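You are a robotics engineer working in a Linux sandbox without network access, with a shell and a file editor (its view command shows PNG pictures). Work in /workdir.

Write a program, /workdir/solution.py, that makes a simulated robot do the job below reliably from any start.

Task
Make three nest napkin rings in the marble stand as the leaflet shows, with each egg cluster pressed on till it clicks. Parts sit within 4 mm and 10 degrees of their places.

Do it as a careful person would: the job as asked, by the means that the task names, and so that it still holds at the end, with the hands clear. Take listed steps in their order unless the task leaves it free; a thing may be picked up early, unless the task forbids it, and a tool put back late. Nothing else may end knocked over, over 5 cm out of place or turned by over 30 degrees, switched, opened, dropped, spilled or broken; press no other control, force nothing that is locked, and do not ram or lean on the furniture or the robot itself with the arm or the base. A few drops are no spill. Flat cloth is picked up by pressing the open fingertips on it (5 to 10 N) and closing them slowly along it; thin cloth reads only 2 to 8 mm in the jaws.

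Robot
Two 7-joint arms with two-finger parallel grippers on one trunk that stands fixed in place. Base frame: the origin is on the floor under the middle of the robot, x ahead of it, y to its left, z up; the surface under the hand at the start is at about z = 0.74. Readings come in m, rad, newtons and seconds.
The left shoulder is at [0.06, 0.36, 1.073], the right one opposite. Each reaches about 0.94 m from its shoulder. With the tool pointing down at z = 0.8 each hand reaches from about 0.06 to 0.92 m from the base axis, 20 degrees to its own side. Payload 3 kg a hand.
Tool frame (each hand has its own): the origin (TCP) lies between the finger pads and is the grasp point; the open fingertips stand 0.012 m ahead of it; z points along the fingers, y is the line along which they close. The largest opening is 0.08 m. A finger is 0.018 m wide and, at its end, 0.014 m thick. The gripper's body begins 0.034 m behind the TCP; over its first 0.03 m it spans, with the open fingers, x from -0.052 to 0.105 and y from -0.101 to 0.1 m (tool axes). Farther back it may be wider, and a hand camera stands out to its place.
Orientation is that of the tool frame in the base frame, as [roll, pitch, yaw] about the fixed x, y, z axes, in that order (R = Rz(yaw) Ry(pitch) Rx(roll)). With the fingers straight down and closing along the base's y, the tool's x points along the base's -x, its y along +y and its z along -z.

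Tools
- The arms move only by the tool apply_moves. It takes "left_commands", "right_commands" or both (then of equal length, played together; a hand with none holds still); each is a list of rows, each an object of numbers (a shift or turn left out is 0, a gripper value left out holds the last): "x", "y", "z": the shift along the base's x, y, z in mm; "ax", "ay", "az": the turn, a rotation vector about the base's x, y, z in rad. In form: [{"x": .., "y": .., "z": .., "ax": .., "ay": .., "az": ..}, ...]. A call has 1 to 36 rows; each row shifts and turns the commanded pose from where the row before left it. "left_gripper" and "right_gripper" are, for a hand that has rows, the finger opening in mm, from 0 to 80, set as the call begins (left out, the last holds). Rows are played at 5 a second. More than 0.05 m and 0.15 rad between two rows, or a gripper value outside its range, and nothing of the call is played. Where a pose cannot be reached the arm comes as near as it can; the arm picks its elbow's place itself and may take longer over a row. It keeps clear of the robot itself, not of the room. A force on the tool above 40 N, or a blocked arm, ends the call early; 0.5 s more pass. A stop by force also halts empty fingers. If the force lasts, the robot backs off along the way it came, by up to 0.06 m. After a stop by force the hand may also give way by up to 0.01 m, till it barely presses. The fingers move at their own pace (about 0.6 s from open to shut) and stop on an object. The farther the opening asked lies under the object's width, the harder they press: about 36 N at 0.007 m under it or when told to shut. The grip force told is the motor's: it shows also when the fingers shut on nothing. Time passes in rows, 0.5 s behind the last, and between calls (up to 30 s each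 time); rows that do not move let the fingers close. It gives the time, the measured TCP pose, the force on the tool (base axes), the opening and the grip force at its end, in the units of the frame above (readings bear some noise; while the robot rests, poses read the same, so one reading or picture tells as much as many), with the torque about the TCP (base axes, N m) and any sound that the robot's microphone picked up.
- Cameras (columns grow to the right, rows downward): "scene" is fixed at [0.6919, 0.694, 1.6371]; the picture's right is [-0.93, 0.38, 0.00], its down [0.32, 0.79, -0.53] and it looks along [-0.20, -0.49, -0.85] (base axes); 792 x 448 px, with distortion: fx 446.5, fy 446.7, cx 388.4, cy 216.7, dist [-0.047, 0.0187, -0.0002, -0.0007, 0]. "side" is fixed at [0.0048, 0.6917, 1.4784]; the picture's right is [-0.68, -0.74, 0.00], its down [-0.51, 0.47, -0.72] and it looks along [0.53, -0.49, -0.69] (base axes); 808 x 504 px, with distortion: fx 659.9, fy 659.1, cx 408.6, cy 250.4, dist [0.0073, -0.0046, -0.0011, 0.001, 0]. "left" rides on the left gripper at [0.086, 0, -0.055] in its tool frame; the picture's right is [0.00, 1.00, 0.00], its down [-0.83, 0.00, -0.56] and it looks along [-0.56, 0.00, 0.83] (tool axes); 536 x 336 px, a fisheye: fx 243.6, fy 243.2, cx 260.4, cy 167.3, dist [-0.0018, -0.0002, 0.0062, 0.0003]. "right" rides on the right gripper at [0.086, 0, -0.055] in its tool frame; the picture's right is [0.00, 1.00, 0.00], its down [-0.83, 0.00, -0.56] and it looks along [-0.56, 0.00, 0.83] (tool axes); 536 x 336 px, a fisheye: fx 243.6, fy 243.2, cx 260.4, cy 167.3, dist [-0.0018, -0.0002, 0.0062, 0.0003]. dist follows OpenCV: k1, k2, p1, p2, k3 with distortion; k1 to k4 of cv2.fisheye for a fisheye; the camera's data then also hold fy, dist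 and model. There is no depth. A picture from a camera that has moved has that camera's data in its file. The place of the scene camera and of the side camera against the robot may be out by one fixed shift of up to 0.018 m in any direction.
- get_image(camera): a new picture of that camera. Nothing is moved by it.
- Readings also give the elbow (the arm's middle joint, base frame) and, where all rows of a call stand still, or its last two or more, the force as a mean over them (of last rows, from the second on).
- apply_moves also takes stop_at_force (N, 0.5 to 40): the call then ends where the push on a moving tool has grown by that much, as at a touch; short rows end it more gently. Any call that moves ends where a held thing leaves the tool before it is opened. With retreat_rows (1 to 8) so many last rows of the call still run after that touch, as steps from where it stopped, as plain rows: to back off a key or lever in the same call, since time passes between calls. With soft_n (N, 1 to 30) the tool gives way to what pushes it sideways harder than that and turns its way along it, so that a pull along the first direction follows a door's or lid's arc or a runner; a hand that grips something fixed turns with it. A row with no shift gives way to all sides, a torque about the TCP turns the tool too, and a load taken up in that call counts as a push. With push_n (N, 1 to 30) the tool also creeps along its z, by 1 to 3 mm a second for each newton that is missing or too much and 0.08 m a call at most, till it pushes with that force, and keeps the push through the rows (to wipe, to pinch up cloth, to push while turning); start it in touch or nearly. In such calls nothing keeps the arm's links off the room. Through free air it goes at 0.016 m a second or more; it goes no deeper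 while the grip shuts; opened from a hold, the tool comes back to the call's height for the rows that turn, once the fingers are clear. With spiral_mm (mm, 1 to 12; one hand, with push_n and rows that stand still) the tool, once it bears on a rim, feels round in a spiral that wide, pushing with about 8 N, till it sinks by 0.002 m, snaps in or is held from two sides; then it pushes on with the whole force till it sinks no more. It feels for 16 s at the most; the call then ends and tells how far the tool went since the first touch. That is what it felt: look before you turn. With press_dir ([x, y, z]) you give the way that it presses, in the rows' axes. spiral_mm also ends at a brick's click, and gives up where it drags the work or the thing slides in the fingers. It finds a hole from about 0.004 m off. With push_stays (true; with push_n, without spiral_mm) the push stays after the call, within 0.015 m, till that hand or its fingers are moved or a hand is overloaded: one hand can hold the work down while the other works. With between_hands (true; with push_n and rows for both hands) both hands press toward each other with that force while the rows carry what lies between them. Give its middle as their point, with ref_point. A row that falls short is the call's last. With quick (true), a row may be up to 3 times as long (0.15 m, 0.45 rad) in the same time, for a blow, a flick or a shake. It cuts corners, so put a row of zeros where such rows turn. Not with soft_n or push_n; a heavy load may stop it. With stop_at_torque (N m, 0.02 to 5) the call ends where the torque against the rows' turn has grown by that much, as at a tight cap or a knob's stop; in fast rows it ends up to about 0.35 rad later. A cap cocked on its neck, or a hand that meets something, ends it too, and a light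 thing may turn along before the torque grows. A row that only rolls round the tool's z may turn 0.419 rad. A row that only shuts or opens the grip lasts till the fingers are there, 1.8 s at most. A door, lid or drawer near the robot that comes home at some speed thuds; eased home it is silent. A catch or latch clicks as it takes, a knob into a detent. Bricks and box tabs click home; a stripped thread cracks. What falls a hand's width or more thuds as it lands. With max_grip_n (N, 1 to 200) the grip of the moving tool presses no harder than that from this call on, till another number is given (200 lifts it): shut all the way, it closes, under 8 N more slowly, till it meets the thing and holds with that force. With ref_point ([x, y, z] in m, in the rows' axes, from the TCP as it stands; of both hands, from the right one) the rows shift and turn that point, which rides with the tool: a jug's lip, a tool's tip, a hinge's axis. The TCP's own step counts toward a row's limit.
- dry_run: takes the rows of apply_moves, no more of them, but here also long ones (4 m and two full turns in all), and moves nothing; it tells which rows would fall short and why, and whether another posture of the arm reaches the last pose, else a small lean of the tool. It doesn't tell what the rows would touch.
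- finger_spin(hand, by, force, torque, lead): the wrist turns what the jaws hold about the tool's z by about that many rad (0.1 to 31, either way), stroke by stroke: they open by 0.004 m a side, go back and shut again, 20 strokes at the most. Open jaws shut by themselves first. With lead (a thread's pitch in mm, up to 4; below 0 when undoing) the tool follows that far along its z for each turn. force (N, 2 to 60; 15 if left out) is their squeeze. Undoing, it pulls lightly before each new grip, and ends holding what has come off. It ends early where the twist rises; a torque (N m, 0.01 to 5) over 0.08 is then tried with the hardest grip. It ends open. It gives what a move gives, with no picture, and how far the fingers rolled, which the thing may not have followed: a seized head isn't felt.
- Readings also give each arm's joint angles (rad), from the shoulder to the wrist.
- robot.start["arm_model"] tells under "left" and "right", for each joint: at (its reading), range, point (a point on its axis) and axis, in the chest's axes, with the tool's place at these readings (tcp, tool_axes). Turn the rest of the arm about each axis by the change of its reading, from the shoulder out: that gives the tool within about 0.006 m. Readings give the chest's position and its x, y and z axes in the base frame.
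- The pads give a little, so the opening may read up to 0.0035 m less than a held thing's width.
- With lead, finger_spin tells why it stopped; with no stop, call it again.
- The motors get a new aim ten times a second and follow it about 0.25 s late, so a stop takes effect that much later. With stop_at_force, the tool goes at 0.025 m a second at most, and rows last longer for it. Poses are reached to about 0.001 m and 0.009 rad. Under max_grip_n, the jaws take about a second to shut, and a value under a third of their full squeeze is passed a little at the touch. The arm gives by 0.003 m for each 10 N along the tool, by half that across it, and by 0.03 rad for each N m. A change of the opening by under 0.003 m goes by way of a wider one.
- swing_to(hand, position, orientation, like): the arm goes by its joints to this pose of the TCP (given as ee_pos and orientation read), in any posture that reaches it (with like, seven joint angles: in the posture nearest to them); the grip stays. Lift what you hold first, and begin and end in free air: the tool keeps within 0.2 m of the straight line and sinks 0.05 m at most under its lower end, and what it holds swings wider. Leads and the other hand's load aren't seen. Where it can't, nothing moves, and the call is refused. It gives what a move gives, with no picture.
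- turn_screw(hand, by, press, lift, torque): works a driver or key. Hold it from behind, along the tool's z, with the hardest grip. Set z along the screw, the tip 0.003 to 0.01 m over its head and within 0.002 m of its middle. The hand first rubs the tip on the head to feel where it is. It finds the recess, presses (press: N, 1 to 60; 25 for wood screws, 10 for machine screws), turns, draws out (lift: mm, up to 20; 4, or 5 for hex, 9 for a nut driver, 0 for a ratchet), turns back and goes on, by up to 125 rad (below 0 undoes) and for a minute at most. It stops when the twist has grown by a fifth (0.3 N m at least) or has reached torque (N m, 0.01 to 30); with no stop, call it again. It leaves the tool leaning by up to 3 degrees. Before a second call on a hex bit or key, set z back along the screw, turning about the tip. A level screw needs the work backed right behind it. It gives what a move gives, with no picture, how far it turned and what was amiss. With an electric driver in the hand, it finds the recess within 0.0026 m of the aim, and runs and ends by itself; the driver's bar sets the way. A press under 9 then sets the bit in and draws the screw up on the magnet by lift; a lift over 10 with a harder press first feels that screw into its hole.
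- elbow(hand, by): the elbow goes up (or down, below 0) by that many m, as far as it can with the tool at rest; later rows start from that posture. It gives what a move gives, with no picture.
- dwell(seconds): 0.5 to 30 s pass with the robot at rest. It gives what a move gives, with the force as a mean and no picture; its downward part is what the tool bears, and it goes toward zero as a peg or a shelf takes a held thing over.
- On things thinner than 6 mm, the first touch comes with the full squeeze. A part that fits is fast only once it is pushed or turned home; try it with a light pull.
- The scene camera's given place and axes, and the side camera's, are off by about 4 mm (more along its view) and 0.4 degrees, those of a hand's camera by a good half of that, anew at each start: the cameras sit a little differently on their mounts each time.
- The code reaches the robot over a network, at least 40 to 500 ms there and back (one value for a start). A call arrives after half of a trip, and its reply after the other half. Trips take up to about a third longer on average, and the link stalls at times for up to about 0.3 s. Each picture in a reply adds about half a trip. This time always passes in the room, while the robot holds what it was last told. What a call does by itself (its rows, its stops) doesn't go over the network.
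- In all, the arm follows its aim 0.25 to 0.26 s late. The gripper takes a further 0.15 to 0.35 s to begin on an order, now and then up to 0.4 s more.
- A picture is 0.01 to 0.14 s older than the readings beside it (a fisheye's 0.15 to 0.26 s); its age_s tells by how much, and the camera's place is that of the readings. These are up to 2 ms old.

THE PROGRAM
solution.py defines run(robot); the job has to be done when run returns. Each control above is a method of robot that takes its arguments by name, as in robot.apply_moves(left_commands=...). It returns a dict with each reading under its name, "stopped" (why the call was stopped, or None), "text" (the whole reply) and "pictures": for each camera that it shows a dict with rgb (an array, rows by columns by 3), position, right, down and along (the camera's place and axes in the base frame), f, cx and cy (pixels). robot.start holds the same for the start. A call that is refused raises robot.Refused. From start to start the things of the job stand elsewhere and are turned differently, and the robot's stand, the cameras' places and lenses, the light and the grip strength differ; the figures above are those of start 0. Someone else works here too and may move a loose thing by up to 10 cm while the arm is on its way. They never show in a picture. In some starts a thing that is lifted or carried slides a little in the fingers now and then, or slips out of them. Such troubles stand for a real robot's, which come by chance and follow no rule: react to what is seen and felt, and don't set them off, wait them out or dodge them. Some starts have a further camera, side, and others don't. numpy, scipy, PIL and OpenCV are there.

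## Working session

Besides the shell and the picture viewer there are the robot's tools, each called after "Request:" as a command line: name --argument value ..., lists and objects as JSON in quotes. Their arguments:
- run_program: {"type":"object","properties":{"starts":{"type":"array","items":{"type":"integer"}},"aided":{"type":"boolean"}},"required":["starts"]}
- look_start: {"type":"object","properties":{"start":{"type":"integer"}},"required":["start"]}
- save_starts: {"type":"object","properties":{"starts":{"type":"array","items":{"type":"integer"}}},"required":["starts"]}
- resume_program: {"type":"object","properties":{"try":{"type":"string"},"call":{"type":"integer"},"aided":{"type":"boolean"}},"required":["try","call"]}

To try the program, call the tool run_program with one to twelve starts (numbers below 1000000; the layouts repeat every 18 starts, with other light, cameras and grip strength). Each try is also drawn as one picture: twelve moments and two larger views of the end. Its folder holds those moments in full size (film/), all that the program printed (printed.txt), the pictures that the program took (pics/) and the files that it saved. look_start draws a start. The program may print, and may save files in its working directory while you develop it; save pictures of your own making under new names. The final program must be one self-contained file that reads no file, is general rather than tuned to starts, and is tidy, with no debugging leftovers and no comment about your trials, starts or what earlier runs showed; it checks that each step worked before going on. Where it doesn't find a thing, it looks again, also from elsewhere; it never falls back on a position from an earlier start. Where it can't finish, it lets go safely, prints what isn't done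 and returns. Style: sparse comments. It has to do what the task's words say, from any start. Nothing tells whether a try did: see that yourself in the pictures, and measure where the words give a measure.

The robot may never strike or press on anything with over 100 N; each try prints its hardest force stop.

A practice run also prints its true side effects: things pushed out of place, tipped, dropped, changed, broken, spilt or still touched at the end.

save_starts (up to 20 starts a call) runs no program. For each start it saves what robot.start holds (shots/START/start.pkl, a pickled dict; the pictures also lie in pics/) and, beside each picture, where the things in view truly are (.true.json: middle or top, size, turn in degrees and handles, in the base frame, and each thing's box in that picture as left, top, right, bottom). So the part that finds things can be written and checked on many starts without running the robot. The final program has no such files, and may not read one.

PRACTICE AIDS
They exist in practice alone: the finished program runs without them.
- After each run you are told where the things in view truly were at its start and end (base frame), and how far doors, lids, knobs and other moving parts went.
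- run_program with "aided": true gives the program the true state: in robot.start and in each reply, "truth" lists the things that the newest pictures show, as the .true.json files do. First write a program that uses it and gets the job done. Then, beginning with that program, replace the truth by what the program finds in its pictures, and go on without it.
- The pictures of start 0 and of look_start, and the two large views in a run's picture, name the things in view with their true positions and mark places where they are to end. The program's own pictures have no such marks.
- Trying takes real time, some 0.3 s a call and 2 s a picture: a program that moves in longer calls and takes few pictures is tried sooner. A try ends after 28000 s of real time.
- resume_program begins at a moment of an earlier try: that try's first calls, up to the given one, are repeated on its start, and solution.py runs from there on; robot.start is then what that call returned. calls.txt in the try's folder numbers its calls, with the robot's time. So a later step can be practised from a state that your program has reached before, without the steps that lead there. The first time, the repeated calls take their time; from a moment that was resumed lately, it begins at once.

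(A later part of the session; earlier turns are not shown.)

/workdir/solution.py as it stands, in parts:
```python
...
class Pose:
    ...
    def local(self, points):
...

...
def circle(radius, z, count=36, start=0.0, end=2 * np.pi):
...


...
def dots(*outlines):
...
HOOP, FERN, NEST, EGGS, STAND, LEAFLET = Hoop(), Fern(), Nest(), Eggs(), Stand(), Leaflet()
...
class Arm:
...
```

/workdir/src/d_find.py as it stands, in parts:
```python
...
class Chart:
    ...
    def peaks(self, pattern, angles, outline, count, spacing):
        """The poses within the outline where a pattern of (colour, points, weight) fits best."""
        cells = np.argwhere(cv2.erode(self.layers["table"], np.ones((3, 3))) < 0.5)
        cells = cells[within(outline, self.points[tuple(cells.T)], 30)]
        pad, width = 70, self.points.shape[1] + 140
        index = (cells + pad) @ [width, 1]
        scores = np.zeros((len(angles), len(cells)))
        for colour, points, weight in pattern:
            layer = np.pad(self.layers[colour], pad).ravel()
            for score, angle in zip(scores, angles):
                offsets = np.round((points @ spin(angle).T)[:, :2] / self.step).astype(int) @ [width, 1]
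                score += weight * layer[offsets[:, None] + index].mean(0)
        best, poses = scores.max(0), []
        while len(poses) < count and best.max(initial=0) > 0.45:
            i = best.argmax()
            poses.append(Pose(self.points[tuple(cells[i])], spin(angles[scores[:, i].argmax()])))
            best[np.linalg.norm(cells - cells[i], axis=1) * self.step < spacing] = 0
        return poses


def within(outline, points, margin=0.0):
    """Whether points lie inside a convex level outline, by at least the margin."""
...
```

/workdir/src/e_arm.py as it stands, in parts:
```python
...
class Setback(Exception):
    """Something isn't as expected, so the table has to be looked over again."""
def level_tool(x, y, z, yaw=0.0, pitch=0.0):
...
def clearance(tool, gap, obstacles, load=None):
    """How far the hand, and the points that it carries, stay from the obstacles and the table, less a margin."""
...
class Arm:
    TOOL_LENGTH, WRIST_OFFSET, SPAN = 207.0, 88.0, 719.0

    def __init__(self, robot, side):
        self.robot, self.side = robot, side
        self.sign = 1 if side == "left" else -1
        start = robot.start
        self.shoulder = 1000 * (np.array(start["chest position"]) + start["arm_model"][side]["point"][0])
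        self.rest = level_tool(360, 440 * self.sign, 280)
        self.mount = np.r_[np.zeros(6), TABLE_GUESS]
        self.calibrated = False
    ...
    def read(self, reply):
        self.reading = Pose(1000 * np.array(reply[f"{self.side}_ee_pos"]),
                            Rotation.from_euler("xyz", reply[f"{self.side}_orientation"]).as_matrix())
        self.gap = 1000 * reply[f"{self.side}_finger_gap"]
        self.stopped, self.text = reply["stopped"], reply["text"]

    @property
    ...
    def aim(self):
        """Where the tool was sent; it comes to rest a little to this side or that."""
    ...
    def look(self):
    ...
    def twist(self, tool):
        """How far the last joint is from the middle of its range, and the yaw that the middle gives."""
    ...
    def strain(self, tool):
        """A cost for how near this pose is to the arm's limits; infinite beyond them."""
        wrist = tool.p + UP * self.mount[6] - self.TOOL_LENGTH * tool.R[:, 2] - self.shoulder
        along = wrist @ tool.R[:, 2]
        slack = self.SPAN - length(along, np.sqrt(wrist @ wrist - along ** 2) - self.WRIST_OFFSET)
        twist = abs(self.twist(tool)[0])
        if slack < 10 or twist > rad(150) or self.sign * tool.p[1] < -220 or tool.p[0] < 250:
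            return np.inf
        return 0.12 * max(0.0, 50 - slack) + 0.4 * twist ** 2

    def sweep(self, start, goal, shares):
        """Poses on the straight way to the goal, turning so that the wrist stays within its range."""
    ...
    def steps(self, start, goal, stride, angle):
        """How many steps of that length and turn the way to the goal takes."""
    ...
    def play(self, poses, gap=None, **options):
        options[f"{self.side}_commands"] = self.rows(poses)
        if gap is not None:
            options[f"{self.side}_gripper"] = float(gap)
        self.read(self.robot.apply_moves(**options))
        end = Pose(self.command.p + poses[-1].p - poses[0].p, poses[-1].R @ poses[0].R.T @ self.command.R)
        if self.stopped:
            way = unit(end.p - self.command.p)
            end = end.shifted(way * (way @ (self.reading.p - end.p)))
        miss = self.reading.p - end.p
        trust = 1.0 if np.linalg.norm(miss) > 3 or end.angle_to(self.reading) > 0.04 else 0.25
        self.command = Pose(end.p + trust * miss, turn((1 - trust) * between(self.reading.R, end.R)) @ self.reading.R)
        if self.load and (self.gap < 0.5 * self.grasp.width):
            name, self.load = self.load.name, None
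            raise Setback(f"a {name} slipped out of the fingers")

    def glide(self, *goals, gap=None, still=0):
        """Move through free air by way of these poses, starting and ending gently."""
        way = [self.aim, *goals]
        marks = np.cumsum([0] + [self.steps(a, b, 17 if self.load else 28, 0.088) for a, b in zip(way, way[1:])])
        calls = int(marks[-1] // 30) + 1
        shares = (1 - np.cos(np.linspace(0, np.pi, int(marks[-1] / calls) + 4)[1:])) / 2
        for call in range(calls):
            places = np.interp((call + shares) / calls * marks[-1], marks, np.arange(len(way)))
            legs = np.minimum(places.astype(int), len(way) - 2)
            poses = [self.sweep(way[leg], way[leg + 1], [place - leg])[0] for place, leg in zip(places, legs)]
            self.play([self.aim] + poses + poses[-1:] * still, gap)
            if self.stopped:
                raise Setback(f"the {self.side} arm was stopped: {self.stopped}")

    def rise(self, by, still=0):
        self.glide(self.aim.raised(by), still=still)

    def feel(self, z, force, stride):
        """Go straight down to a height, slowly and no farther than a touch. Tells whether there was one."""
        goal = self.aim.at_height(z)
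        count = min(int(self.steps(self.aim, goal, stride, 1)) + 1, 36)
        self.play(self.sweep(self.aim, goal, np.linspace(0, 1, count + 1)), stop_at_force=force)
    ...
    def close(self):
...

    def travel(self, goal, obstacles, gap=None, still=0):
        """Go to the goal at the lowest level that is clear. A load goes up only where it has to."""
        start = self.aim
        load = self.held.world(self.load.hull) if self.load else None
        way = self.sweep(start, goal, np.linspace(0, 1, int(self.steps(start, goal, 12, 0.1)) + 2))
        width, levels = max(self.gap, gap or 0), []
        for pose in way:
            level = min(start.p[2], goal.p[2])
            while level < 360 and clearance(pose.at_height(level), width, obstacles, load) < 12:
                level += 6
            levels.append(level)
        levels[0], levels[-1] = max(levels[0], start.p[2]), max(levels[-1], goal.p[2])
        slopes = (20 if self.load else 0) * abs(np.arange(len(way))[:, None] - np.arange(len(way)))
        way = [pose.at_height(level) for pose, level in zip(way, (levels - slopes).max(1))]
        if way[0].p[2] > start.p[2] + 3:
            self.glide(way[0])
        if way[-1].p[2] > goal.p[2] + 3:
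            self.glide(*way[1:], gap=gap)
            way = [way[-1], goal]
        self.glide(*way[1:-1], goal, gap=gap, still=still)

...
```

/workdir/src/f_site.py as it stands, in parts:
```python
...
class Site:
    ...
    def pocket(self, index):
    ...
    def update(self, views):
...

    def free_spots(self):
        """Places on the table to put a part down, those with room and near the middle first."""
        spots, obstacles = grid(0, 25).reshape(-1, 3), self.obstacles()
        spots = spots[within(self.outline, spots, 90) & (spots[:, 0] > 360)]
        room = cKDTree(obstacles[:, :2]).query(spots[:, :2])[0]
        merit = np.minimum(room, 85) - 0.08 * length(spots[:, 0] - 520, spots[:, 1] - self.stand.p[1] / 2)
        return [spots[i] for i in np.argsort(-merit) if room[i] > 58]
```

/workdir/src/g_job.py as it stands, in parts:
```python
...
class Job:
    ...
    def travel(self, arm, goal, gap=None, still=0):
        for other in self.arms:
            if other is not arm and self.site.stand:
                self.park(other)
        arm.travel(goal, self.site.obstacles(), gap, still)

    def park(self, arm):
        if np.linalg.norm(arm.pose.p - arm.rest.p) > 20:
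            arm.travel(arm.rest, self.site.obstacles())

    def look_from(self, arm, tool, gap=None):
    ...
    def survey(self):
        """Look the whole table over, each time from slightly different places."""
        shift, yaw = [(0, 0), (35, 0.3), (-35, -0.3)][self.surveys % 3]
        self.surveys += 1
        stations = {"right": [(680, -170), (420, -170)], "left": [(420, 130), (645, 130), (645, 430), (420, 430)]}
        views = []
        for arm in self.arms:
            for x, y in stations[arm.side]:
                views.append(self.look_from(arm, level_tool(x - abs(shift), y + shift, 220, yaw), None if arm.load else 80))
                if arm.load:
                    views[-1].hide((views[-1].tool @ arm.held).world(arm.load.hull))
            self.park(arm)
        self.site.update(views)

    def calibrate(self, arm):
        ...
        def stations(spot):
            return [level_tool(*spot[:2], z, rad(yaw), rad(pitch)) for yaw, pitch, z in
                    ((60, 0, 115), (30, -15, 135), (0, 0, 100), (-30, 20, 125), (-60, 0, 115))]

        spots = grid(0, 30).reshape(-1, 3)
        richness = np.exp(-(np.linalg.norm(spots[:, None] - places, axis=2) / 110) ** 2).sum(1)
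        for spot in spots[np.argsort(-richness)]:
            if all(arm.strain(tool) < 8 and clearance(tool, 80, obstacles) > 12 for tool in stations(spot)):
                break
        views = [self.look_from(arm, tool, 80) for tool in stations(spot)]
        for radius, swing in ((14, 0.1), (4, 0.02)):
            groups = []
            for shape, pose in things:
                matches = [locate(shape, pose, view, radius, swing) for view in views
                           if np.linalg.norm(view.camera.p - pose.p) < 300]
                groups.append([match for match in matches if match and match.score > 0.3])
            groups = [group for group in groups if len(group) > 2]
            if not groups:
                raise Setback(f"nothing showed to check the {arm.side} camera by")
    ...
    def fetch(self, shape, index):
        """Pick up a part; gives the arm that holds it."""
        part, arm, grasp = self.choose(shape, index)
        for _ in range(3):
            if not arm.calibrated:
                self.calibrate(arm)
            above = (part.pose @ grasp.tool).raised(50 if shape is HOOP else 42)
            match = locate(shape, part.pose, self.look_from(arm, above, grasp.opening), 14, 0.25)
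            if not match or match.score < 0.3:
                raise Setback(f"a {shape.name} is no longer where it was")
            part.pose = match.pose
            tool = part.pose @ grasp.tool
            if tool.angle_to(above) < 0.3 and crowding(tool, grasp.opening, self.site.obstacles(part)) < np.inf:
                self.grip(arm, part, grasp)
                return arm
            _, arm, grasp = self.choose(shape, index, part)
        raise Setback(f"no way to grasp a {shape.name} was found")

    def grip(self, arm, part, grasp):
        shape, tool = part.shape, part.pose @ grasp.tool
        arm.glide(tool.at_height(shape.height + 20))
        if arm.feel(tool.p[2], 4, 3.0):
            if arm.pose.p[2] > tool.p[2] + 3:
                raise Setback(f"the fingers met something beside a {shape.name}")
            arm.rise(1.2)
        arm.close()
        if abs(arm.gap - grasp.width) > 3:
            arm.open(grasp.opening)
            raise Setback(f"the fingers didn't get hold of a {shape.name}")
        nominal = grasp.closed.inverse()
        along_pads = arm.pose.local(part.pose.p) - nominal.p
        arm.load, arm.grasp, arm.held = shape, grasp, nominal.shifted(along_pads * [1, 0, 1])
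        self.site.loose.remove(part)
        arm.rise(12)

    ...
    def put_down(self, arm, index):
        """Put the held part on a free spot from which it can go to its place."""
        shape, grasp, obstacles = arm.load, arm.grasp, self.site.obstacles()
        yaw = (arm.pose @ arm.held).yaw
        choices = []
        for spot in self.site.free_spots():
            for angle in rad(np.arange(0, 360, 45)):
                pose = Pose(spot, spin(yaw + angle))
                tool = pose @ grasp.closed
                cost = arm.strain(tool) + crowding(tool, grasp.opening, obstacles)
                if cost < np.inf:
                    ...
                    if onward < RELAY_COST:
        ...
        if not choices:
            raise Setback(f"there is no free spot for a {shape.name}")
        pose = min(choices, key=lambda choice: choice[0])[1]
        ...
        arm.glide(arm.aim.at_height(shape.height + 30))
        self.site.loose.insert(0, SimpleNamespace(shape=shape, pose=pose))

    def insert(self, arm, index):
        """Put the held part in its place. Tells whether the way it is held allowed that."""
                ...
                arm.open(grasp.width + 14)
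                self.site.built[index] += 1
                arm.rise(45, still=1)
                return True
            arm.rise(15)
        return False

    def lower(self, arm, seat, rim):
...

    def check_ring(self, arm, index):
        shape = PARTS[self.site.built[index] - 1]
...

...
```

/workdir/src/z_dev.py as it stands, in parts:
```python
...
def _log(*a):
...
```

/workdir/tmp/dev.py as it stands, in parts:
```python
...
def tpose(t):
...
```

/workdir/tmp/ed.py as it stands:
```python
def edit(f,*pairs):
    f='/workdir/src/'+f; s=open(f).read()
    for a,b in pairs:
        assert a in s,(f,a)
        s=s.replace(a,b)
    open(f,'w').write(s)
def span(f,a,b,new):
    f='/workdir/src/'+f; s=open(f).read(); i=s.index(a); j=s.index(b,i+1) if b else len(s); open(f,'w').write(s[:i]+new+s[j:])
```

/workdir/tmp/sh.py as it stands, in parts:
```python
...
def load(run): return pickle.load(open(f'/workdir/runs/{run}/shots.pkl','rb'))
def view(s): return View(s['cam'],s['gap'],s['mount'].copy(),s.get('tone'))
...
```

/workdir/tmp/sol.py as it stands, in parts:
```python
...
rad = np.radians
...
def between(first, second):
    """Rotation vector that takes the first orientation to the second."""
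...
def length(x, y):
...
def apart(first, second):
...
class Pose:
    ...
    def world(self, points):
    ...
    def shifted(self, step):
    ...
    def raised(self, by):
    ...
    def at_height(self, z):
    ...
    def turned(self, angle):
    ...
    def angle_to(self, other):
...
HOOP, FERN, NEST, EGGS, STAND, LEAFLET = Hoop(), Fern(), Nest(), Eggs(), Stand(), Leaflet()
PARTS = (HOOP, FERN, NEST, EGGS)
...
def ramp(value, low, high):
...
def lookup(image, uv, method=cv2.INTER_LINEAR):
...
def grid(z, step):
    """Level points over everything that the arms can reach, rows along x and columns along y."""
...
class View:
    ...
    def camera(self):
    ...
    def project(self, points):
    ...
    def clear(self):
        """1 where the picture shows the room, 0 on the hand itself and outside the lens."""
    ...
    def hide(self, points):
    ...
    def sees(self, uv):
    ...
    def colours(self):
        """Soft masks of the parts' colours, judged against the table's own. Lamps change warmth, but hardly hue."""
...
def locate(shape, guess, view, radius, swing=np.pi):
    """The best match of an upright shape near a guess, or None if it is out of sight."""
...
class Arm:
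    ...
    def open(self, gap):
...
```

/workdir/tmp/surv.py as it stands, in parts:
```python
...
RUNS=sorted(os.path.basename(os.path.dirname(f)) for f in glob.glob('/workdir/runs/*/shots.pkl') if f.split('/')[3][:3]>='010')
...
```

```bash
cd /workdir && python - <<'E'
import pickle,numpy as np
from scipy.spatial.transform import Rotation as Ro
s=pickle.load(open('shots/0/start.pkl','rb')); m=s['arm_model']['left']
P=np.array(m['point']);A=np.array(m['axis']);q=np.array(m['at'])
for t in np.r_[np.linspace(*m['range'][3],8),2.8,2.9]:
    w=P[3]+Ro.from_rotvec(A[3]*(t-q[3])).apply(P[5]-P[3]); print(round(t,2), np.linalg.norm(w-P[1]).round(3))
E
```

```text
0.1 0.708
0.52 0.719
0.94 0.699
1.36 0.649
1.78 0.571
2.2 0.469
2.62 0.347
3.04 0.213
2.8 0.289
2.9 0.257
```

```bash
cd /workdir && cat > tmp/e1.py <<'E'
from ed import *
edit('e_arm.py',
('''        self.stopped, self.text = reply["stopped"], reply["text"]
''','''        self.joints = reply[f"{self.side}_joint angles"]
        self.stopped, self.text = reply["stopped"], reply["text"]
'''),
('''    TOOL_LENGTH, WRIST_OFFSET, SPAN = 207.0, 88.0, 719.0
''','''    TOOL_LENGTH, WRIST_OFFSET, FOLDED, STRETCHED = 207.0, 88.0, 225.0, 719.0
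'''),
('''        slack = self.SPAN - length(along, np.sqrt(wrist @ wrist - along ** 2) - self.WRIST_OFFSET)
''','''        span = length(along, np.sqrt(wrist @ wrist - along ** 2) - self.WRIST_OFFSET)
        slack = min(self.STRETCHED - span, span - self.FOLDED)
'''),
('tool.p[0] < 250','tool.p[0] < 230'),
('''        if self.load and (self.gap < 0.5 * self.grasp.width):
            name, self.load = self.load.name, None
            raise Setback(f"a {name} slipped out of the fingers")
''','''        if self.load and (self.gap < 0.5 * self.grasp.width or "left the tool" in (self.stopped or "")):
            name, self.load = self.load.name, None
            raise Setback(f"the {name} slipped out of the fingers")
'''))
span('e_arm.py','    def glide(','    def rise(','''    def glide(self, *goals, gap=None, still=0):
        """Move through free air by way of these poses, starting and ending gently.

        Turning the hand swings the elbow out to the side, so long turns go in stages and it is raised again between.
        """
        way = [self.aim, *goals]
        marks = np.cumsum([0] + [self.steps(a, b, 17 if self.load else 28, 0.088) for a, b in zip(way, way[1:])])
        turning = sum(self.steps(a, b, np.inf, rad(75)) for a, b in zip(way, way[1:]))
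        calls = int(max(marks[-1] / 30, turning)) + 1
        shares = (1 - np.cos(np.linspace(0, np.pi, int(marks[-1] / calls) + 4)[1:])) / 2
        for call in range(calls):
            if marks[-1] > 5 and abs(self.joints[2]) > 0.35:
                self.read(self.robot.elbow(hand=self.side, by=0.15))
            places = np.interp((call + shares) / calls * marks[-1], marks, np.arange(len(way)))
            legs = np.minimum(places.astype(int), len(way) - 2)
            poses = [self.sweep(way[leg], way[leg + 1], [place - leg])[0] for place, leg in zip(places, legs)]
            self.play([self.aim] + poses + poses[-1:] * still, gap)
            if self.stopped:
                raise Setback(f"the {self.side} arm was stopped: {self.stopped}")

''')
span('e_arm.py','    def travel(',None,'''    def travel(self, goals, obstacles, gap=None, still=0):
        """Go by way of these poses at the lowest level that is clear. A load goes up only where it has to."""
        start, goal = self.aim, goals[-1]
        load = self.held.world(self.load.hull) if self.load else None
        way = [start]
        for pose in goals:
            way += self.sweep(way[-1], pose, np.linspace(0, 1, int(self.steps(way[-1], pose, 12, 0.1)) + 2)[1:])
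        width, levels = max(self.gap, gap or 0), []
        for pose in way:
            level = min(start.p[2], goal.p[2])
            while level < 360 and clearance(pose.at_height(level), width, obstacles, load) < 12:
                level += 6
            levels.append(level)
        levels[0], levels[-1] = max(levels[0], start.p[2]), max(levels[-1], goal.p[2])
        slopes = (20 if self.load else 0) * abs(np.arange(len(way))[:, None] - np.arange(len(way)))
        way = [pose.at_height(level) for pose, level in zip(way, (levels - slopes).max(1))]
        if way[0].p[2] > start.p[2] + 3:
            self.glide(way[0])
        if way[-1].p[2] > goal.p[2] + 3:
            self.glide(*way[1:], gap=gap)
            way = [way[-1], goal]
        self.glide(*way[1:-1], goal, gap=gap, still=still)
''')
edit('d_find.py',('within(outline, self.points[tuple(cells.T)], 30)','within(outline, self.points[tuple(cells.T)], 10)'))
edit('f_site.py',('''    def free_spots(self):
        """Places on the table to put a part down, those with room and near the middle first."""
        spots, obstacles = grid(0, 25).reshape(-1, 3), self.obstacles()
        spots = spots[within(self.outline, spots, 90) & (spots[:, 0] > 360)]
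        room = cKDTree(obstacles[:, :2]).query(spots[:, :2])[0]
        merit = np.minimum(room, 85) - 0.08 * length(spots[:, 0] - 520, spots[:, 1] - self.stand.p[1] / 2)
        return [spots[i] for i in np.argsort(-merit) if room[i] > 58]
''','''    def verify(self, view):
        """Make sure that a close view doesn't show bare table where a part should be."""
        for part in self.loose:
            uv = view.project(part.pose.world(np.vstack([points for _, points in part.shape.patches])))
            seen = view.sees(uv)
            if part.score > 0.4 and np.linalg.norm(part.pose.p - view.camera.p) < 300 and seen.mean() > 0.6:
                if lookup(view.colours["table"], uv[seen]).mean() > 0.85:
                    raise Setback(f"one {part.shape.name} is no longer where it was")

    def inner_spots(self):
        spots = grid(0, 25).reshape(-1, 3)
        return spots[within(self.outline, spots, 80) & (spots[:, 0] > 350)]

    def room(self, points):
        return cKDTree(self.obstacles()[:, :2]).query(points[..., :2], distance_upper_bound=100)[0]

    def free_spots(self):
        """Places on the table to put a part down, those with room and near the middle first."""
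        spots = self.inner_spots()
        room = self.room(spots)
        merit = np.minimum(room, 85) - 0.08 * length(spots[:, 0] - 520, spots[:, 1] - self.stand.p[1] / 2)
        return [spots[i] for i in np.argsort(-merit) if room[i] > 58]

    def bends(self, start, goal):
        """Points at which a carry may bend, those first that keep it short and over bare table."""
        bends = np.vstack([(start + goal) / 2, self.inner_spots()])
        shares, cost = np.linspace(0, 1, 30)[:, None, None], 0
        for end in (start, goal):
            exposure = ramp(self.room(end + shares * (bends - end)), 60, 20).mean(0)
            cost += length(*(bends - end).T[:2]) * (1 + 6 * exposure)
        return bends[np.argsort(cost)]
'''))
edit('g_job.py',
('''        arm.travel(goal, self.site.obstacles(), gap, still)
''','''        arm.travel(self.route(arm, goal), self.site.obstacles(), gap, still)

    def route(self, arm, goal):
        start = arm.aim
        for bend in self.site.bends(start.p, goal.p) if arm.load and apart(start.p, goal.p) > 60 else []:
            share = apart(start.p, bend) / (apart(start.p, bend) + apart(bend, goal.p))
            middle = arm.sweep(start, goal, [share])[0]
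            middle = middle.shifted((bend - middle.p) * [1, 1, 0])
            if arm.strain(middle) < np.inf:
                return [middle, goal]
        return [goal]
'''),
('arm.travel(arm.rest, self.site.obstacles())','arm.travel([arm.rest], self.site.obstacles())'),
('''        shift, yaw = [(0, 0), (35, 0.3), (-35, -0.3)][self.surveys % 3]
''','''        shift, yaw, pitch = [(0, 0, 0), (35, 0.3, 0.3), (-35, -0.3, 0.3)][self.surveys % 3]
'''),
('''                views.append(self.look_from(arm, level_tool(x - abs(shift), y + shift, 220, yaw), None if arm.load else 80))
                if arm.load:
                    views[-1].hide((views[-1].tool @ arm.held).world(arm.load.hull))
''','''                tool = level_tool(x - abs(shift), y + shift, 220, yaw, pitch if x < 500 else 0)
                views.append(self.look_from(arm, tool, 80))
'''),
('''        views = [self.look_from(arm, tool, 80) for tool in stations(spot)]
''','''        views = []
        for tool in stations(spot):
            views.append(self.look_from(arm, tool, 80))
            self.site.verify(views[-1])
'''),
('''            match = locate(shape, part.pose, self.look_from(arm, above, grasp.opening), 14, 0.25)
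            if not match or match.score < 0.3:
                raise Setback(f"a {shape.name} is no longer where it was")
            part.pose = match.pose
''','''            view = self.look_from(arm, above, grasp.opening)
            match = locate(shape, part.pose, view, 14, 0.25)
            if not match or match.score < 0.3:
                raise Setback(f"the {shape.name} is no longer where it was")
            part.pose = match.pose
            self.site.verify(view)
'''),
('no way to grasp a {','no way to grasp the {'),('beside a {','beside the {'),('hold of a {','hold of the {'),('spot for a {','spot for the {'),
('arm.glide(tool.at_height(shape.height + 20))','arm.glide(tool.at_height(arm.aim.p[2]))'),
('SimpleNamespace(shape=shape, pose=pose))\n\n    def insert','SimpleNamespace(shape=shape, pose=pose, score=1.0))\n\n    def insert'),
('''                self.site.built[index] += 1
                arm.rise(45, still=1)
                return True
''','''                arm.rise(45, still=1)
                self.check_seat(arm, shape, seat)
                self.site.built[index] += 1
                return True
'''))
span('g_job.py','    def check_ring(',None,'''    def check_seat(self, arm, shape, seat):
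        """Look whether the part has stayed in its place, and turn a fern that lies askew."""
        for attempt in range(3):
            match = locate(shape, seat, arm.look(), 6, 0.3)
            if not match or match.score < 0.3:
                if attempt == 2:
                    raise Setback(f"the {shape.name} didn't stay in its place")
                arm.glide(arm.aim.raised(10).turned(-0.3 * np.sign(arm.twist(arm.aim)[0])), still=1)
            elif shape is FERN and seat.angle_to(match.pose) > rad(3.5) and attempt < 2:
                tool = Pose(seat.p, match.pose.R) @ arm.grasp.closed
                arm.glide(tool.at_height(arm.aim.p[2]))
                arm.feel(tool.p[2], 3, 3.0)
                arm.close()
                arm.glide((seat @ arm.grasp.closed).at_height(arm.aim.p[2]), still=1)
                arm.open(arm.grasp.width + 14)
                arm.rise(45, still=1)
            else:
                return

    def step(self, shape, index):
        arm = self.fetch(shape, index)
        if not self.insert(arm, index):
            self.put_down(arm, index)

    def work(self):
        for arm in self.arms:
            if arm.load:
                self.put_down(arm, self.site.built.index(min(self.site.built)))
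        self.survey()
        for level, shape in enumerate(PARTS):
            while level in self.site.built:
                self.step(shape, self.site.built.index(level))


def run(robot):
    job = Job(robot)
    for _ in range(7):
        try:
            job.work()
            break
        except Setback as setback:
            print(setback)
    for arm in job.arms:
        job.park(arm)
''')
E
cd tmp && python e1.py && cd .. && ./build.sh && cat > tmp/t6.py <<'E'
from surv import *
rng=np.random.default_rng(0); res={s.name:([],[]) for s in PARTS}
for run in RUNS[:15]:
    S=load(run)
    for k,s in enumerate(S[6:],6):
        v=view(s); T=[tpose(t)+(t,) for t in s['truth'] or [] if t['name'] in KIND]
        def met(sh,p):
            uv=v.project(p.world(np.vstack([x for _,x in sh.patches]))); seen=v.sees(uv)
            if np.linalg.norm(p.p-v.camera.p)<300 and seen.mean()>0.6: return lookup(v.colours['table'],uv[seen]).mean()
        for sh,p,t in T:
            if sh in PARTS and t['foot_top_z'][0]<0.742 and t['tilt']<5:
                m=met(sh,p.shifted(rng.normal(size=3)*[2.5,2.5,0]).turned(rng.normal()*0.03))
                if m is not None: res[sh.name][0].append((round(float(m),2),run,k))
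                a=rng.uniform(0,6.3); q=p.shifted(75*np.array([np.cos(a),np.sin(a),0]))
                if all(apart(q.p,o.p)>(60 if sh2 in PARTS else 190) for sh2,o,_ in T):
                    m=met(sh,q)
                    if m is not None: res[sh.name][1].append(m)
for n,(a,b) in res.items(): print(n,len(a),sorted(a)[-4:],len(b),np.percentile(b,[5,10,25,50]))
E
cd tmp && python t6.py
```

```text
1358 solution.py
hoop 173 [(0.59, '010_start25', 12), (0.59, '011_start29', 10), (0.62, '011_start22', 7), (0.63, '011_start33', 17)] 31 [0.78 0.93 1.   1.  ]
fern 234 [(0.14, '011_start28', 6), (0.16, '011_start28', 32), (0.22, '011_start30', 8), (0.31, '011_start19', 31)] 113 [0.91 0.99 1.   1.  ]
nest 317 [(0.38, '011_start32', 63), (0.39, '010_start25', 16), (0.39, '011_start19', 26), (0.43, '011_start19', 38)] 83 [0.96 1.   1.   1.  ]
egg cluster 401 [(0.47, '011_start26', 36), (0.53, '010_start25', 38), (0.54, '011_start26', 35), (0.58, '011_start19', 47)] 131 [0.98 1.   1.   1.  ]
```

```bash
cd /workdir && sed -i 's/uv\[seen\]).mean() > 0.85/uv[seen]).mean() > 0.8/' src/f_site.py
cat > tmp/stray_tail.py <<'E'

class _Dropped(Exception): pass
def _experiment(robot):
    job = Job(robot); job.survey(); rng = np.random.default_rng(int(job.site.stand.p[0] * 100)); out = []
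    names = {HOOP: 'steel hoop', FERN: 'fern sprig', NEST: 'twig nest', EGGS: 'egg cluster'}
    trig = {}; play = Arm.play; strays = []
    def dplay(arm, poses, gap=None, **o):
        if trig and arm.load and not o:
            for i, p in enumerate(poses):
                if i and apart((p @ arm.held).p, trig['at']) < trig['d']:
                    if i > 2: play(arm, poses[:i - 1])
                    w = arm.grasp.width; arm.load = None; trig['where'] = (p @ arm.held).p
                    rest = poses[max(i - 2, 0):i + 1]
                    play(arm, rest + rest[-1:] * 3, w + 8)
                    raise _Dropped()
        play(arm, poses, gap, **o)
    Arm.play = dplay
    obst = Site.obstacles
    Site.obstacles = lambda s, but=None: np.vstack([obst(s, but)] + strays)
    plan = [[(HOOP, 0, 0), (HOOP, 1, 0), (HOOP, 2, 0), (FERN, 0, 1), (FERN, 1, 0), (FERN, 2, 0), (NEST, 1, 1), (NEST, 2, 0), (EGGS, 2, 1), (EGGS, 2, 1), (NEST, 0, 1), (EGGS, 1, 1)],
            [(HOOP, 0, 1), (HOOP, 2, 1), (HOOP, 1, 0), (FERN, 1, 1), (FERN, 1, 1), (NEST, 1, 1), (EGGS, 1, 1)]][int(rng.random() < 0.4)]
    for shape, index, drop in plan:
        for attempt in range(3):
            trig.clear(); before = job.site.built[index]
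            try:
                if drop: trig.update(at=job.site.pocket(index).p, d=max(rng.uniform(0, 70), 3 if shape in (NEST, EGGS) else 27))
                job.step(shape, index)
                if job.site.built[index] > before: break
            except _Dropped:
                at, d = trig['where'], trig['d']; trig.clear()
                arm = max(job.arms, key=lambda a: np.linalg.norm(a.pose.p - a.rest.p))
                arm.glide(arm.aim.at_height(170), gap=80, still=3); arm.look()
                known = [p.pose.p for p in job.site.loose] + [s.mean(0) for s in strays] + [job.site.pocket(i).p for i, c in enumerate(job.site.built) if c > PARTS.index(shape)]
                T = [t for t in _ST['truth'] if t['name'] == names[shape] and min([apart(np.array(t['centre']) * 1000, k) for k in known] + [99]) > 9]
                if not T: out.append(shape.name[0] + '?'); break
                t = min(T, key=lambda t: apart(np.array(t['centre']) * 1000, at)); c = np.array(t['centre']) * 1000 - [0, 0, 740]
                strays.append(c + dots(circle(26, 0, 12), circle(26, 20, 12), circle(26, -10, 12)))
                l = job.site.pocket(index).local(c); first = len(_SHOTS)
                spot = c + rng.normal(size=3) * 10
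                for yaw, pitch, z in ((65, 0, 135), (20, 20, 135), (-20, -12, 150), (-65, 0, 135), (120, 0, 135), (-120, 0, 135)):
                    tool = level_tool(*spot[:2], z, rad(yaw), rad(pitch))
                    if arm.strain(tool) < 8 and clearance(tool, 80, job.site.obstacles()) > 12: job.look_from(arm, tool, 80)
                out.append(f"{shape.name[0]}:d{d:.0f},h{at[2]:.0f},t{t['tilt']},y{l[1]:.0f},z{t['foot_top_z'][0] * 1000 - 740:.0f}")
                _SHOTS[first - 1]['stray'] = dict(shape=shape.name, truth=t, first=first, last=len(_SHOTS), at=at, index=index, built=list(job.site.built), stand=(job.site.stand.p, job.site.stand.R), tag=out[-1])
                _log('STRAY', out[-1], first, len(_SHOTS))
                break
            except Setback as e:
                out.append(str(e)[:24].replace(' ', '_')); trig.clear()
                for arm in job.arms:
                    if arm.load: arm.open(70)
                try: job.survey()
                except Setback: pass
    print(' '.join(out))
    job.survey()
_run = _experiment
E
cat src/*.py tmp/stray_tail.py > solution.py; python -c "import ast;ast.parse(open('solution.py').read())"
```

```text
(no output)
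```

Request:
run_program --starts '[18,19,20,21,22,23,24,25]' --aided true

```text
start 18: the program ran to its end; ended at 1017 s after 428 calls; force stops 0; side effects: none; picture: runs/016_start18/film.png
truly, at the start (base frame, m): marble stand middle [0.423, 0.309, 0.751], turned -20.0 degrees; steel hoop middle [0.395, 0.51, 0.773], turned 62.0 degrees; fern sprig middle [0.52, 0.528, 0.744], turned -172.0 degrees; twig nest middle [0.586, -0.046, 0.747], turned 136.0 degrees; steel hoop middle [0.58, 0.541, 0.773], turned 88.0 degrees; fern sprig middle [0.663, 0.3, 0.744], turned 143.0 degrees; twig nest middle [0.737, -0.125, 0.747], turned 158.0 degrees; steel hoop middle [0.641, 0.519, 0.773], turned 144.0 degrees; fern sprig middle [0.725, 0.41, 0.744], turned 49.0 degrees; twig nest middle [0.533, 0.185, 0.747], turned -91.0 degrees; egg cluster middle [0.676, 0.204, 0.753], turned -158.0 degrees; egg cluster middle [0.647, 0.111, 0.753], turned -12.0 degrees; egg cluster middle [0.736, 0.133, 0.753], turned 28.0 degrees
truly, at the end (base frame, m): marble stand middle [0.423, 0.309, 0.751], turned -20.0 degrees; steel hoop middle [0.424, 0.308, 0.784], turned -20.0 degrees; fern sprig middle [0.424, 0.308, 0.803], turned 151.0 degrees; twig nest middle [0.334, 0.254, 0.747], turned -120.0 degrees; steel hoop middle [0.518, 0.275, 0.784], turned 160.0 degrees; fern sprig middle [0.663, 0.3, 0.744], turned 143.0 degrees; twig nest middle [0.332, 0.294, 0.767], turned -14.0 degrees; steel hoop middle [0.329, 0.342, 0.784], turned 160.0 degrees; fern sprig middle [0.518, 0.276, 0.803], turned -18.0 degrees; twig nest middle [0.519, 0.275, 0.814], turned -50.0 degrees; egg cluster middle [0.447, 0.126, 0.751], turned -10.0 degrees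; egg cluster middle [0.521, 0.191, 0.751], turned -29.0 degrees; egg cluster middle [0.602, 0.086, 0.751], turned 43.0 degrees
miss fern 218
miss fern 228
miss fern 238
miss fern 248
put down 255
there_is_no_free_spot_fo there_is_no_free_spot_fo there_is_no_free_spot_fo n:d8,h94,t0,y-82,z0 e:d40,h96,t93,y-78,z-10 e:d8,h99,t93,y-150,z-10 n:d26,h96,t18,y-44,z11 e:d33,h90,t93,y-164,z-10
calls 428 pics 89 clock 1016.4 cpu 1018

start 19: the program ran to its end; ended at 1762 s after 708 calls; force stops 0; side effects: none; picture: runs/016_start19/film.png
truly, at the start (base frame, m): marble stand middle [0.707, 0.064, 0.751], turned -101.0 degrees; steel hoop middle [0.815, 0.051, 0.773], turned 48.0 degrees; fern sprig middle [0.825, 0.354, 0.744], turned 123.0 degrees; twig nest middle [0.592, 0.061, 0.747], turned -6.0 degrees; steel hoop middle [0.583, 0.185, 0.773], turned -83.0 degrees; fern sprig middle [0.805, 0.466, 0.744], turned 98.0 degrees; twig nest middle [0.67, -0.262, 0.747], turned -127.0 degrees; steel hoop middle [0.572, 0.391, 0.773], turned 65.0 degrees; fern sprig middle [0.641, 0.47, 0.744], turned -100.0 degrees; twig nest middle [0.594, -0.053, 0.747], turned -52.0 degrees; egg cluster middle [0.805, -0.12, 0.753], turned -64.0 degrees; egg cluster middle [0.814, -0.028, 0.753], turned -59.0 degrees; egg cluster middle [0.515, 0.007, 0.753], turned 121.0 degrees; leaflet middle [0.962, 0.049, 0.873], turned -89.0 degrees
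truly, at the end (base frame, m): marble stand middle [0.707, 0.064, 0.751], turned -101.0 degrees; steel hoop middle [0.707, 0.064, 0.784], turned 79.0 degrees; fern sprig middle [0.688, -0.039, 0.764], turned 73.0 degrees; twig nest middle [0.698, -0.043, 0.772], turned -79.0 degrees; steel hoop middle [0.679, 0.172, 0.76], turned -99.0 degrees; fern sprig middle [0.708, 0.064, 0.803], turned 79.0 degrees; twig nest middle [0.727, -0.085, 0.758], turned -142.0 degrees; steel hoop middle [0.726, 0.162, 0.784], turned 79.0 degrees; fern sprig middle [0.738, 0.238, 0.744], turned 79.0 degrees; twig nest middle [0.699, 0.015, 0.77], turned -111.0 degrees; egg cluster middle [0.699, -0.044, 0.792], turned -96.0 degrees; egg cluster middle [0.565, -0.003, 0.753], turned 112.0 degrees; egg cluster middle [0.657, -0.042, 0.778], turned -110.0 degrees
put down 126
miss nest 438
miss nest 448
put down 661
the_hoop_slipped_out_of_ the_hoop_is_no_longer_wh no_hoop_was_found_within no_hoop_was_found_within no_hoop_was_found_within f:d27,h102,t180,y-3,z0 the_fern_didn't_stay_in_ no_fern_was_found_within no_fern_was_found_within n:d38,h90,t180,y-105,z0 the_nest_didn't_stay_in_ the_nest_didn't_stay_in_ the_nest_didn't_stay_in_ e:d25,h37,t1,y-30,z25 e:d5,h78,t0,y12,z39 no_nest_was_found_within no_nest_was_found_within no_nest_was_found_within e:d3,h102,t0,y-125,z0
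calls 708 pics 178 clock 1762.0 cpu 162

start 20: the program ran to its end; ended at 1495 s after 675 calls; force stops 0; side effects: none; picture: runs/016_start20/film.png
truly, at the start (base frame, m): marble stand middle [0.578, 0.223, 0.751], turned 104.0 degrees; steel hoop middle [0.604, 0.552, 0.773], turned 67.0 degrees; fern sprig middle [0.444, 0.241, 0.744], turned -71.0 degrees; twig nest middle [0.522, -0.025, 0.747], turned -99.0 degrees; steel hoop middle [0.539, 0.421, 0.773], turned -116.0 degrees; fern sprig middle [0.718, 0.461, 0.744], turned -99.0 degrees; twig nest middle [0.469, -0.18, 0.747], turned 42.0 degrees; steel hoop middle [0.743, 0.252, 0.773], turned -98.0 degrees; fern sprig middle [0.355, 0.358, 0.744], turned 165.0 degrees; twig nest middle [0.738, 0.157, 0.747], turned -29.0 degrees; egg cluster middle [0.464, 0.124, 0.753], turned -58.0 degrees; egg cluster middle [0.634, 0.008, 0.753], turned 56.0 degrees; egg cluster middle [0.69, 0.282, 0.753], turned -172.0 degrees
truly, at the end (base frame, m): marble stand middle [0.622, 0.25, 0.751], turned 123.0 degrees; steel hoop middle [0.623, 0.25, 0.784], turned 123.0 degrees; fern sprig middle [0.623, 0.25, 0.803], turned -56.0 degrees; twig nest middle [0.592, 0.14, 0.758], turned -108.0 degrees; steel hoop middle [0.568, 0.334, 0.784], turned -56.0 degrees; fern sprig middle [0.67, 0.179, 0.766], turned 144.0 degrees; twig nest middle [0.696, 0.168, 0.775], turned 75.0 degrees; steel hoop middle [0.614, 0.12, 0.751], turned 1.0 degrees; fern sprig middle [0.682, 0.165, 0.764], turned -61.0 degrees; twig nest middle [0.683, 0.261, 0.747], turned -42.0 degrees; egg cluster middle [0.586, 0.19, 0.754], turned -79.0 degrees; egg cluster middle [0.669, 0.14, 0.778], turned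 -37.0 degrees; egg cluster middle [0.699, 0.293, 0.753], turned -179.0 degrees
put down 82
miss nest 370
miss nest 380
the_hoop_slipped_out_of_ no_hoop_was_found_within f:d27,h89,t180,y42,z0 the_fern_didn't_stay_in_ the_fern_didn't_stay_in_ no_fern_was_found_within n:d3,h101,t0,y73,z0 the_nest_is_no_longer_wh the_nest_didn't_stay_in_ the_stand_is_no_longer_w e:d48,h36,t94,y-64,z-2 e:d21,h36,t11,y-22,z21 the_fingers_met_somethin the_nest_is_no_longer_wh the_nest_is_no_longer_wh no_egg_cluster_was_found no_egg_cluster_was_found no_egg_cluster_was_found
calls 675 pics 171 clock 1494.8 cpu 142

start 21: the program ran to its end; ended at 834 s after 408 calls; force stops 0; side effects: none; picture: runs/016_start21/film.png
truly, at the start (base frame, m): marble stand middle [0.589, 0.057, 0.751], turned -87.0 degrees; steel hoop middle [0.417, 0.038, 0.773], turned -105.0 degrees; fern sprig middle [0.681, 0.458, 0.744], turned 142.0 degrees; twig nest middle [0.486, 0.094, 0.747], turned 106.0 degrees; steel hoop middle [0.387, 0.172, 0.773], turned 176.0 degrees; fern sprig middle [0.534, 0.307, 0.744], turned -62.0 degrees; twig nest middle [0.61, -0.191, 0.747], turned 141.0 degrees; steel hoop middle [0.747, 0.074, 0.773], turned 37.0 degrees; fern sprig middle [0.484, 0.43, 0.744], turned 175.0 degrees; twig nest middle [0.464, -0.1, 0.747], turned -34.0 degrees; egg cluster middle [0.662, -0.095, 0.753], turned 85.0 degrees; egg cluster middle [0.664, -0.023, 0.753], turned -84.0 degrees; egg cluster middle [0.74, -0.185, 0.753], turned -18.0 degrees; leaflet middle [0.906, 0.064, 0.873], turned -92.0 degrees
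truly, at the end (base frame, m): marble stand middle [0.589, 0.057, 0.751], turned -87.0 degrees; steel hoop middle [0.583, 0.157, 0.784], turned -87.0 degrees; fern sprig middle [0.588, 0.057, 0.803], turned 93.0 degrees; twig nest middle [0.594, -0.044, 0.814], turned 168.0 degrees; steel hoop middle [0.588, 0.057, 0.784], turned 93.0 degrees; fern sprig middle [0.581, 0.192, 0.767], turned -85.0 degrees; twig nest middle [0.545, 0.006, 0.759], turned 144.0 degrees; steel hoop middle [0.594, -0.044, 0.784], turned 93.0 degrees; fern sprig middle [0.595, -0.043, 0.803], turned -87.0 degrees; twig nest middle [0.516, 0.125, 0.747], turned 32.0 degrees; egg cluster middle [0.745, -0.083, 0.751], turned 29.0 degrees; egg cluster middle [0.645, 0.017, 0.753], turned -85.0 degrees; egg cluster middle [0.598, -0.11, 0.751], turned 4.0 degrees
f:d29,h101,t0,y-1,z23 the_fern_is_no_longer_wh the_nest_slipped_out_of_ n:d42,h82,t44,y-46,z-10 e:d42,h96,t93,y-0,z-10 e:d25,h102,t93,y148,z-10 n:d58,h71,t0,y-70,z0 e:d57,h79,t0,y53,z0
calls 408 pics 96 clock 833.6 cpu 68

start 22: the program ran to its end; ended at 848 s after 395 calls; force stops 0; side effects: none; picture: runs/016_start22/film.png
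truly, at the start (base frame, m): marble stand middle [0.604, 0.135, 0.751], turned 11.0 degrees; steel hoop middle [0.471, -0.003, 0.773], turned 28.0 degrees; fern sprig middle [0.803, 0.427, 0.744], turned 4.0 degrees; twig nest middle [0.772, -0.051, 0.747], turned -127.0 degrees; steel hoop middle [0.56, 0.243, 0.773], turned 149.0 degrees; fern sprig middle [0.722, 0.427, 0.744], turned 28.0 degrees; twig nest middle [0.605, 0.011, 0.747], turned -99.0 degrees; steel hoop middle [0.758, 0.335, 0.773], turned -160.0 degrees; fern sprig middle [0.569, 0.518, 0.744], turned -165.0 degrees; twig nest middle [0.528, -0.193, 0.747], turned 51.0 degrees; egg cluster middle [0.423, -0.064, 0.753], turned 117.0 degrees; egg cluster middle [0.88, -0.166, 0.753], turned 123.0 degrees; egg cluster middle [0.689, -0.287, 0.753], turned 160.0 degrees; leaflet middle [0.945, 0.141, 0.873], turned -92.0 degrees
truly, at the end (base frame, m): marble stand middle [0.604, 0.135, 0.751], turned 11.0 degrees; steel hoop middle [0.605, 0.136, 0.784], turned -169.0 degrees; fern sprig middle [0.605, 0.136, 0.803], turned 6.0 degrees; twig nest middle [0.799, 0.002, 0.747], turned -129.0 degrees; steel hoop middle [0.506, 0.117, 0.784], turned -169.0 degrees; fern sprig middle [0.575, 0.154, 0.767], turned 141.0 degrees; twig nest middle [0.663, 0.047, 0.747], turned -139.0 degrees; steel hoop middle [0.702, 0.155, 0.784], turned -169.0 degrees; fern sprig middle [0.702, 0.155, 0.803], turned -169.0 degrees; twig nest middle [0.701, 0.155, 0.814], turned 85.0 degrees; egg cluster middle [0.753, 0.092, 0.754], turned 138.0 degrees; egg cluster middle [0.605, 0.084, 0.751], turned -176.0 degrees; egg cluster middle [0.672, 0.048, 0.762], turned 161.0 degrees
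put down 343
f:d27,h94,t180,y24,z23 n:d9,h95,t0,y-98,z0 e:d24,h96,t94,y-71,z-2 e? the_nest_is_no_longer_wh the_nest_is_no_longer_wh the_nest_is_no_longer_wh e:d65,h73,t93,y-52,z-10
calls 395 pics 93 clock 847.8 cpu 67

start 23: the program ran to its end; ended at 834 s after 389 calls; force stops 0; side effects: none; picture: runs/016_start23/film.png
truly, at the start (base frame, m): marble stand middle [0.601, 0.101, 0.751], turned -90.0 degrees; steel hoop middle [0.454, 0.248, 0.773], turned 129.0 degrees; fern sprig middle [0.745, 0.421, 0.744], turned 0.0 degrees; twig nest middle [0.654, -0.181, 0.747], turned 81.0 degrees; steel hoop middle [0.7, 0.385, 0.773], turned 82.0 degrees; fern sprig middle [0.588, 0.327, 0.744], turned 165.0 degrees; twig nest middle [0.614, -0.308, 0.747], turned -26.0 degrees; steel hoop middle [0.529, 0.07, 0.773], turned 66.0 degrees; fern sprig middle [0.622, 0.474, 0.744], turned 134.0 degrees; twig nest middle [0.694, 0.221, 0.747], turned -82.0 degrees; egg cluster middle [0.533, -0.076, 0.753], turned 85.0 degrees; egg cluster middle [0.512, -0.213, 0.753], turned 8.0 degrees; egg cluster middle [0.697, 0.072, 0.753], turned -16.0 degrees; leaflet middle [0.901, 0.17, 0.873], turned -91.0 degrees
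truly, at the end (base frame, m): marble stand middle [0.601, 0.101, 0.751], turned -90.0 degrees; steel hoop middle [0.602, 0.201, 0.784], turned 90.0 degrees; fern sprig middle [0.602, 0.0, 0.803], turned 85.0 degrees; twig nest middle [0.588, 0.171, 0.784], turned 135.0 degrees; steel hoop middle [0.601, 0.0, 0.784], turned 90.0 degrees; fern sprig middle [0.607, 0.279, 0.744], turned -57.0 degrees; twig nest middle [0.602, 0.0, 0.814], turned 2.0 degrees; steel hoop middle [0.602, 0.101, 0.784], turned 90.0 degrees; fern sprig middle [0.602, 0.101, 0.803], turned 90.0 degrees; twig nest middle [0.667, 0.13, 0.747], turned -119.0 degrees; egg cluster middle [0.467, 0.125, 0.753], turned 148.0 degrees; egg cluster middle [0.599, -0.076, 0.753], turned -61.0 degrees; egg cluster middle [0.697, 0.072, 0.753], turned -16.0 degrees
f:d53,h68,t0,y4,z0 n:d63,h78,t0,y65,z0 e:d63,h83,t0,y-1,z0 e:d17,h102,t0,y-135,z0 n:d13,h92,t52,y-14,z11 no_egg_cluster_was_found no_egg_cluster_was_found no_egg_cluster_was_found
calls 389 pics 92 clock 834.2 cpu 61

start 24: the program ran to its end; ended at 729 s after 340 calls; force stops 0; side effects: none; picture: runs/016_start24/film.png
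truly, at the start (base frame, m): marble stand middle [0.624, 0.121, 0.751], turned -87.0 degrees; steel hoop middle [0.479, 0.416, 0.773], turned 147.0 degrees; fern sprig middle [0.396, 0.257, 0.744], turned -73.0 degrees; twig nest middle [0.603, -0.133, 0.747], turned -90.0 degrees; steel hoop middle [0.545, 0.341, 0.773], turned -172.0 degrees; fern sprig middle [0.642, 0.398, 0.744], turned 101.0 degrees; twig nest middle [0.508, 0.058, 0.747], turned -4.0 degrees; steel hoop middle [0.727, 0.005, 0.773], turned -106.0 degrees; fern sprig middle [0.508, 0.178, 0.744], turned -172.0 degrees; twig nest middle [0.597, -0.283, 0.747], turned -125.0 degrees; egg cluster middle [0.743, -0.243, 0.753], turned -14.0 degrees; egg cluster middle [0.675, -0.116, 0.753], turned -180.0 degrees; egg cluster middle [0.503, -0.253, 0.753], turned 99.0 degrees; leaflet middle [0.898, 0.08, 0.873], turned -90.0 degrees
truly, at the end (base frame, m): marble stand middle [0.624, 0.121, 0.751], turned -87.0 degrees; steel hoop middle [0.619, 0.219, 0.784], turned 93.0 degrees; fern sprig middle [0.624, 0.12, 0.803], turned -86.0 degrees; twig nest middle [0.599, 0.071, 0.77], turned -54.0 degrees; steel hoop middle [0.624, 0.12, 0.784], turned 93.0 degrees; fern sprig middle [0.619, 0.258, 0.767], turned 93.0 degrees; twig nest middle [0.63, 0.021, 0.814], turned -61.0 degrees; steel hoop middle [0.63, 0.02, 0.784], turned -87.0 degrees; fern sprig middle [0.63, 0.02, 0.803], turned -87.0 degrees; twig nest middle [0.553, 0.199, 0.747], turned -149.0 degrees; egg cluster middle [0.645, -0.059, 0.753], turned -67.0 degrees; egg cluster middle [0.786, -0.022, 0.754], turned 126.0 degrees; egg cluster middle [0.563, 0.06, 0.751], turned 120.0 degrees
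f:d27,h101,t0,y1,z23 n:d43,h90,t0,y-32,z23 e:d35,h96,t94,y154,z-2 e:d67,h72,t0,y11,z0 n:d59,h70,t0,y-68,z0 e:d4,h101,t93,y-65,z-10
aceback (most recent call last):
  File "solution.py", line 1353, in run
    try: _run(_Robot(robot))
         ~~~~^^^^^^^^^^^^^^^
  File "solution.py", line 1412, in _experiment
    job.survey()
    ~~~~~~~~~~^^
  File "solution.py", line 1069, in survey
    self.site.update(views)
    ~~~~~~~~~~~~~~~~^^^^^^^
  File "solution.py", line 1327, in g
    r = f(*a, **k)
  File "solution.py", line 984, in update
    raise Setback(f"the {name} wasn't found")
<run_path>.Setback: the stand wasn't found

calls 340 pics 77 clock 728.7 cpu 40

start 25: the program ran to its end; ended at 932 s after 407 calls; force stops 0; side effects: none; picture: runs/016_start25/film.png
truly, at the start (base frame, m): marble stand middle [0.585, 0.18, 0.751], turned -78.0 degrees; steel hoop middle [0.694, 0.051, 0.773], turned -96.0 degrees; fern sprig middle [0.756, 0.185, 0.744], turned 113.0 degrees; twig nest middle [0.443, 0.212, 0.747], turned 97.0 degrees; steel hoop middle [0.441, 0.149, 0.773], turned 165.0 degrees; fern sprig middle [0.713, 0.454, 0.744], turned 139.0 degrees; twig nest middle [0.452, 0.065, 0.747], turned 33.0 degrees; steel hoop middle [0.577, 0.383, 0.773], turned 151.0 degrees; fern sprig middle [0.384, 0.366, 0.744], turned -84.0 degrees; twig nest middle [0.794, -0.111, 0.747], turned -177.0 degrees; egg cluster middle [0.691, -0.154, 0.753], turned 90.0 degrees; egg cluster middle [0.866, -0.175, 0.753], turned 48.0 degrees; egg cluster middle [0.71, -0.082, 0.753], turned -76.0 degrees; bud vase middle [0.97, -0.36, 0.815], turned -70.0 degrees
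truly, at the end (base frame, m): marble stand middle [0.585, 0.18, 0.751], turned -78.0 degrees; steel hoop middle [0.607, 0.081, 0.784], turned -78.0 degrees; fern sprig middle [0.616, 0.313, 0.755], turned -102.0 degrees; twig nest middle [0.608, 0.081, 0.816], turned 79.0 degrees; steel hoop middle [0.585, 0.179, 0.784], turned 102.0 degrees; fern sprig middle [0.585, 0.179, 0.803], turned 88.0 degrees; twig nest middle [0.497, 0.256, 0.747], turned 145.0 degrees; steel hoop middle [0.564, 0.276, 0.784], turned 103.0 degrees; fern sprig middle [0.607, 0.081, 0.803], turned -78.0 degrees; twig nest middle [0.794, -0.111, 0.747], turned -177.0 degrees; egg cluster middle [0.523, 0.072, 0.751], turned -19.0 degrees; egg cluster middle [0.866, -0.175, 0.753], turned 48.0 degrees; egg cluster middle [0.617, 0.077, 0.83], turned -91.0 degrees
f:d40,h90,t161,y58,z-5 n:d27,h90,t0,y-283,z0 e:d8,h99,t33,y10,z69 there_is_no_free_spot_fo there_is_no_free_spot_fo there_is_no_free_spot_fo n:d5,h98,t180,y-70,z0 e:d29,h88,t93,y-83,z-10
calls 407 pics 95 clock 931.7 cpu 603
```

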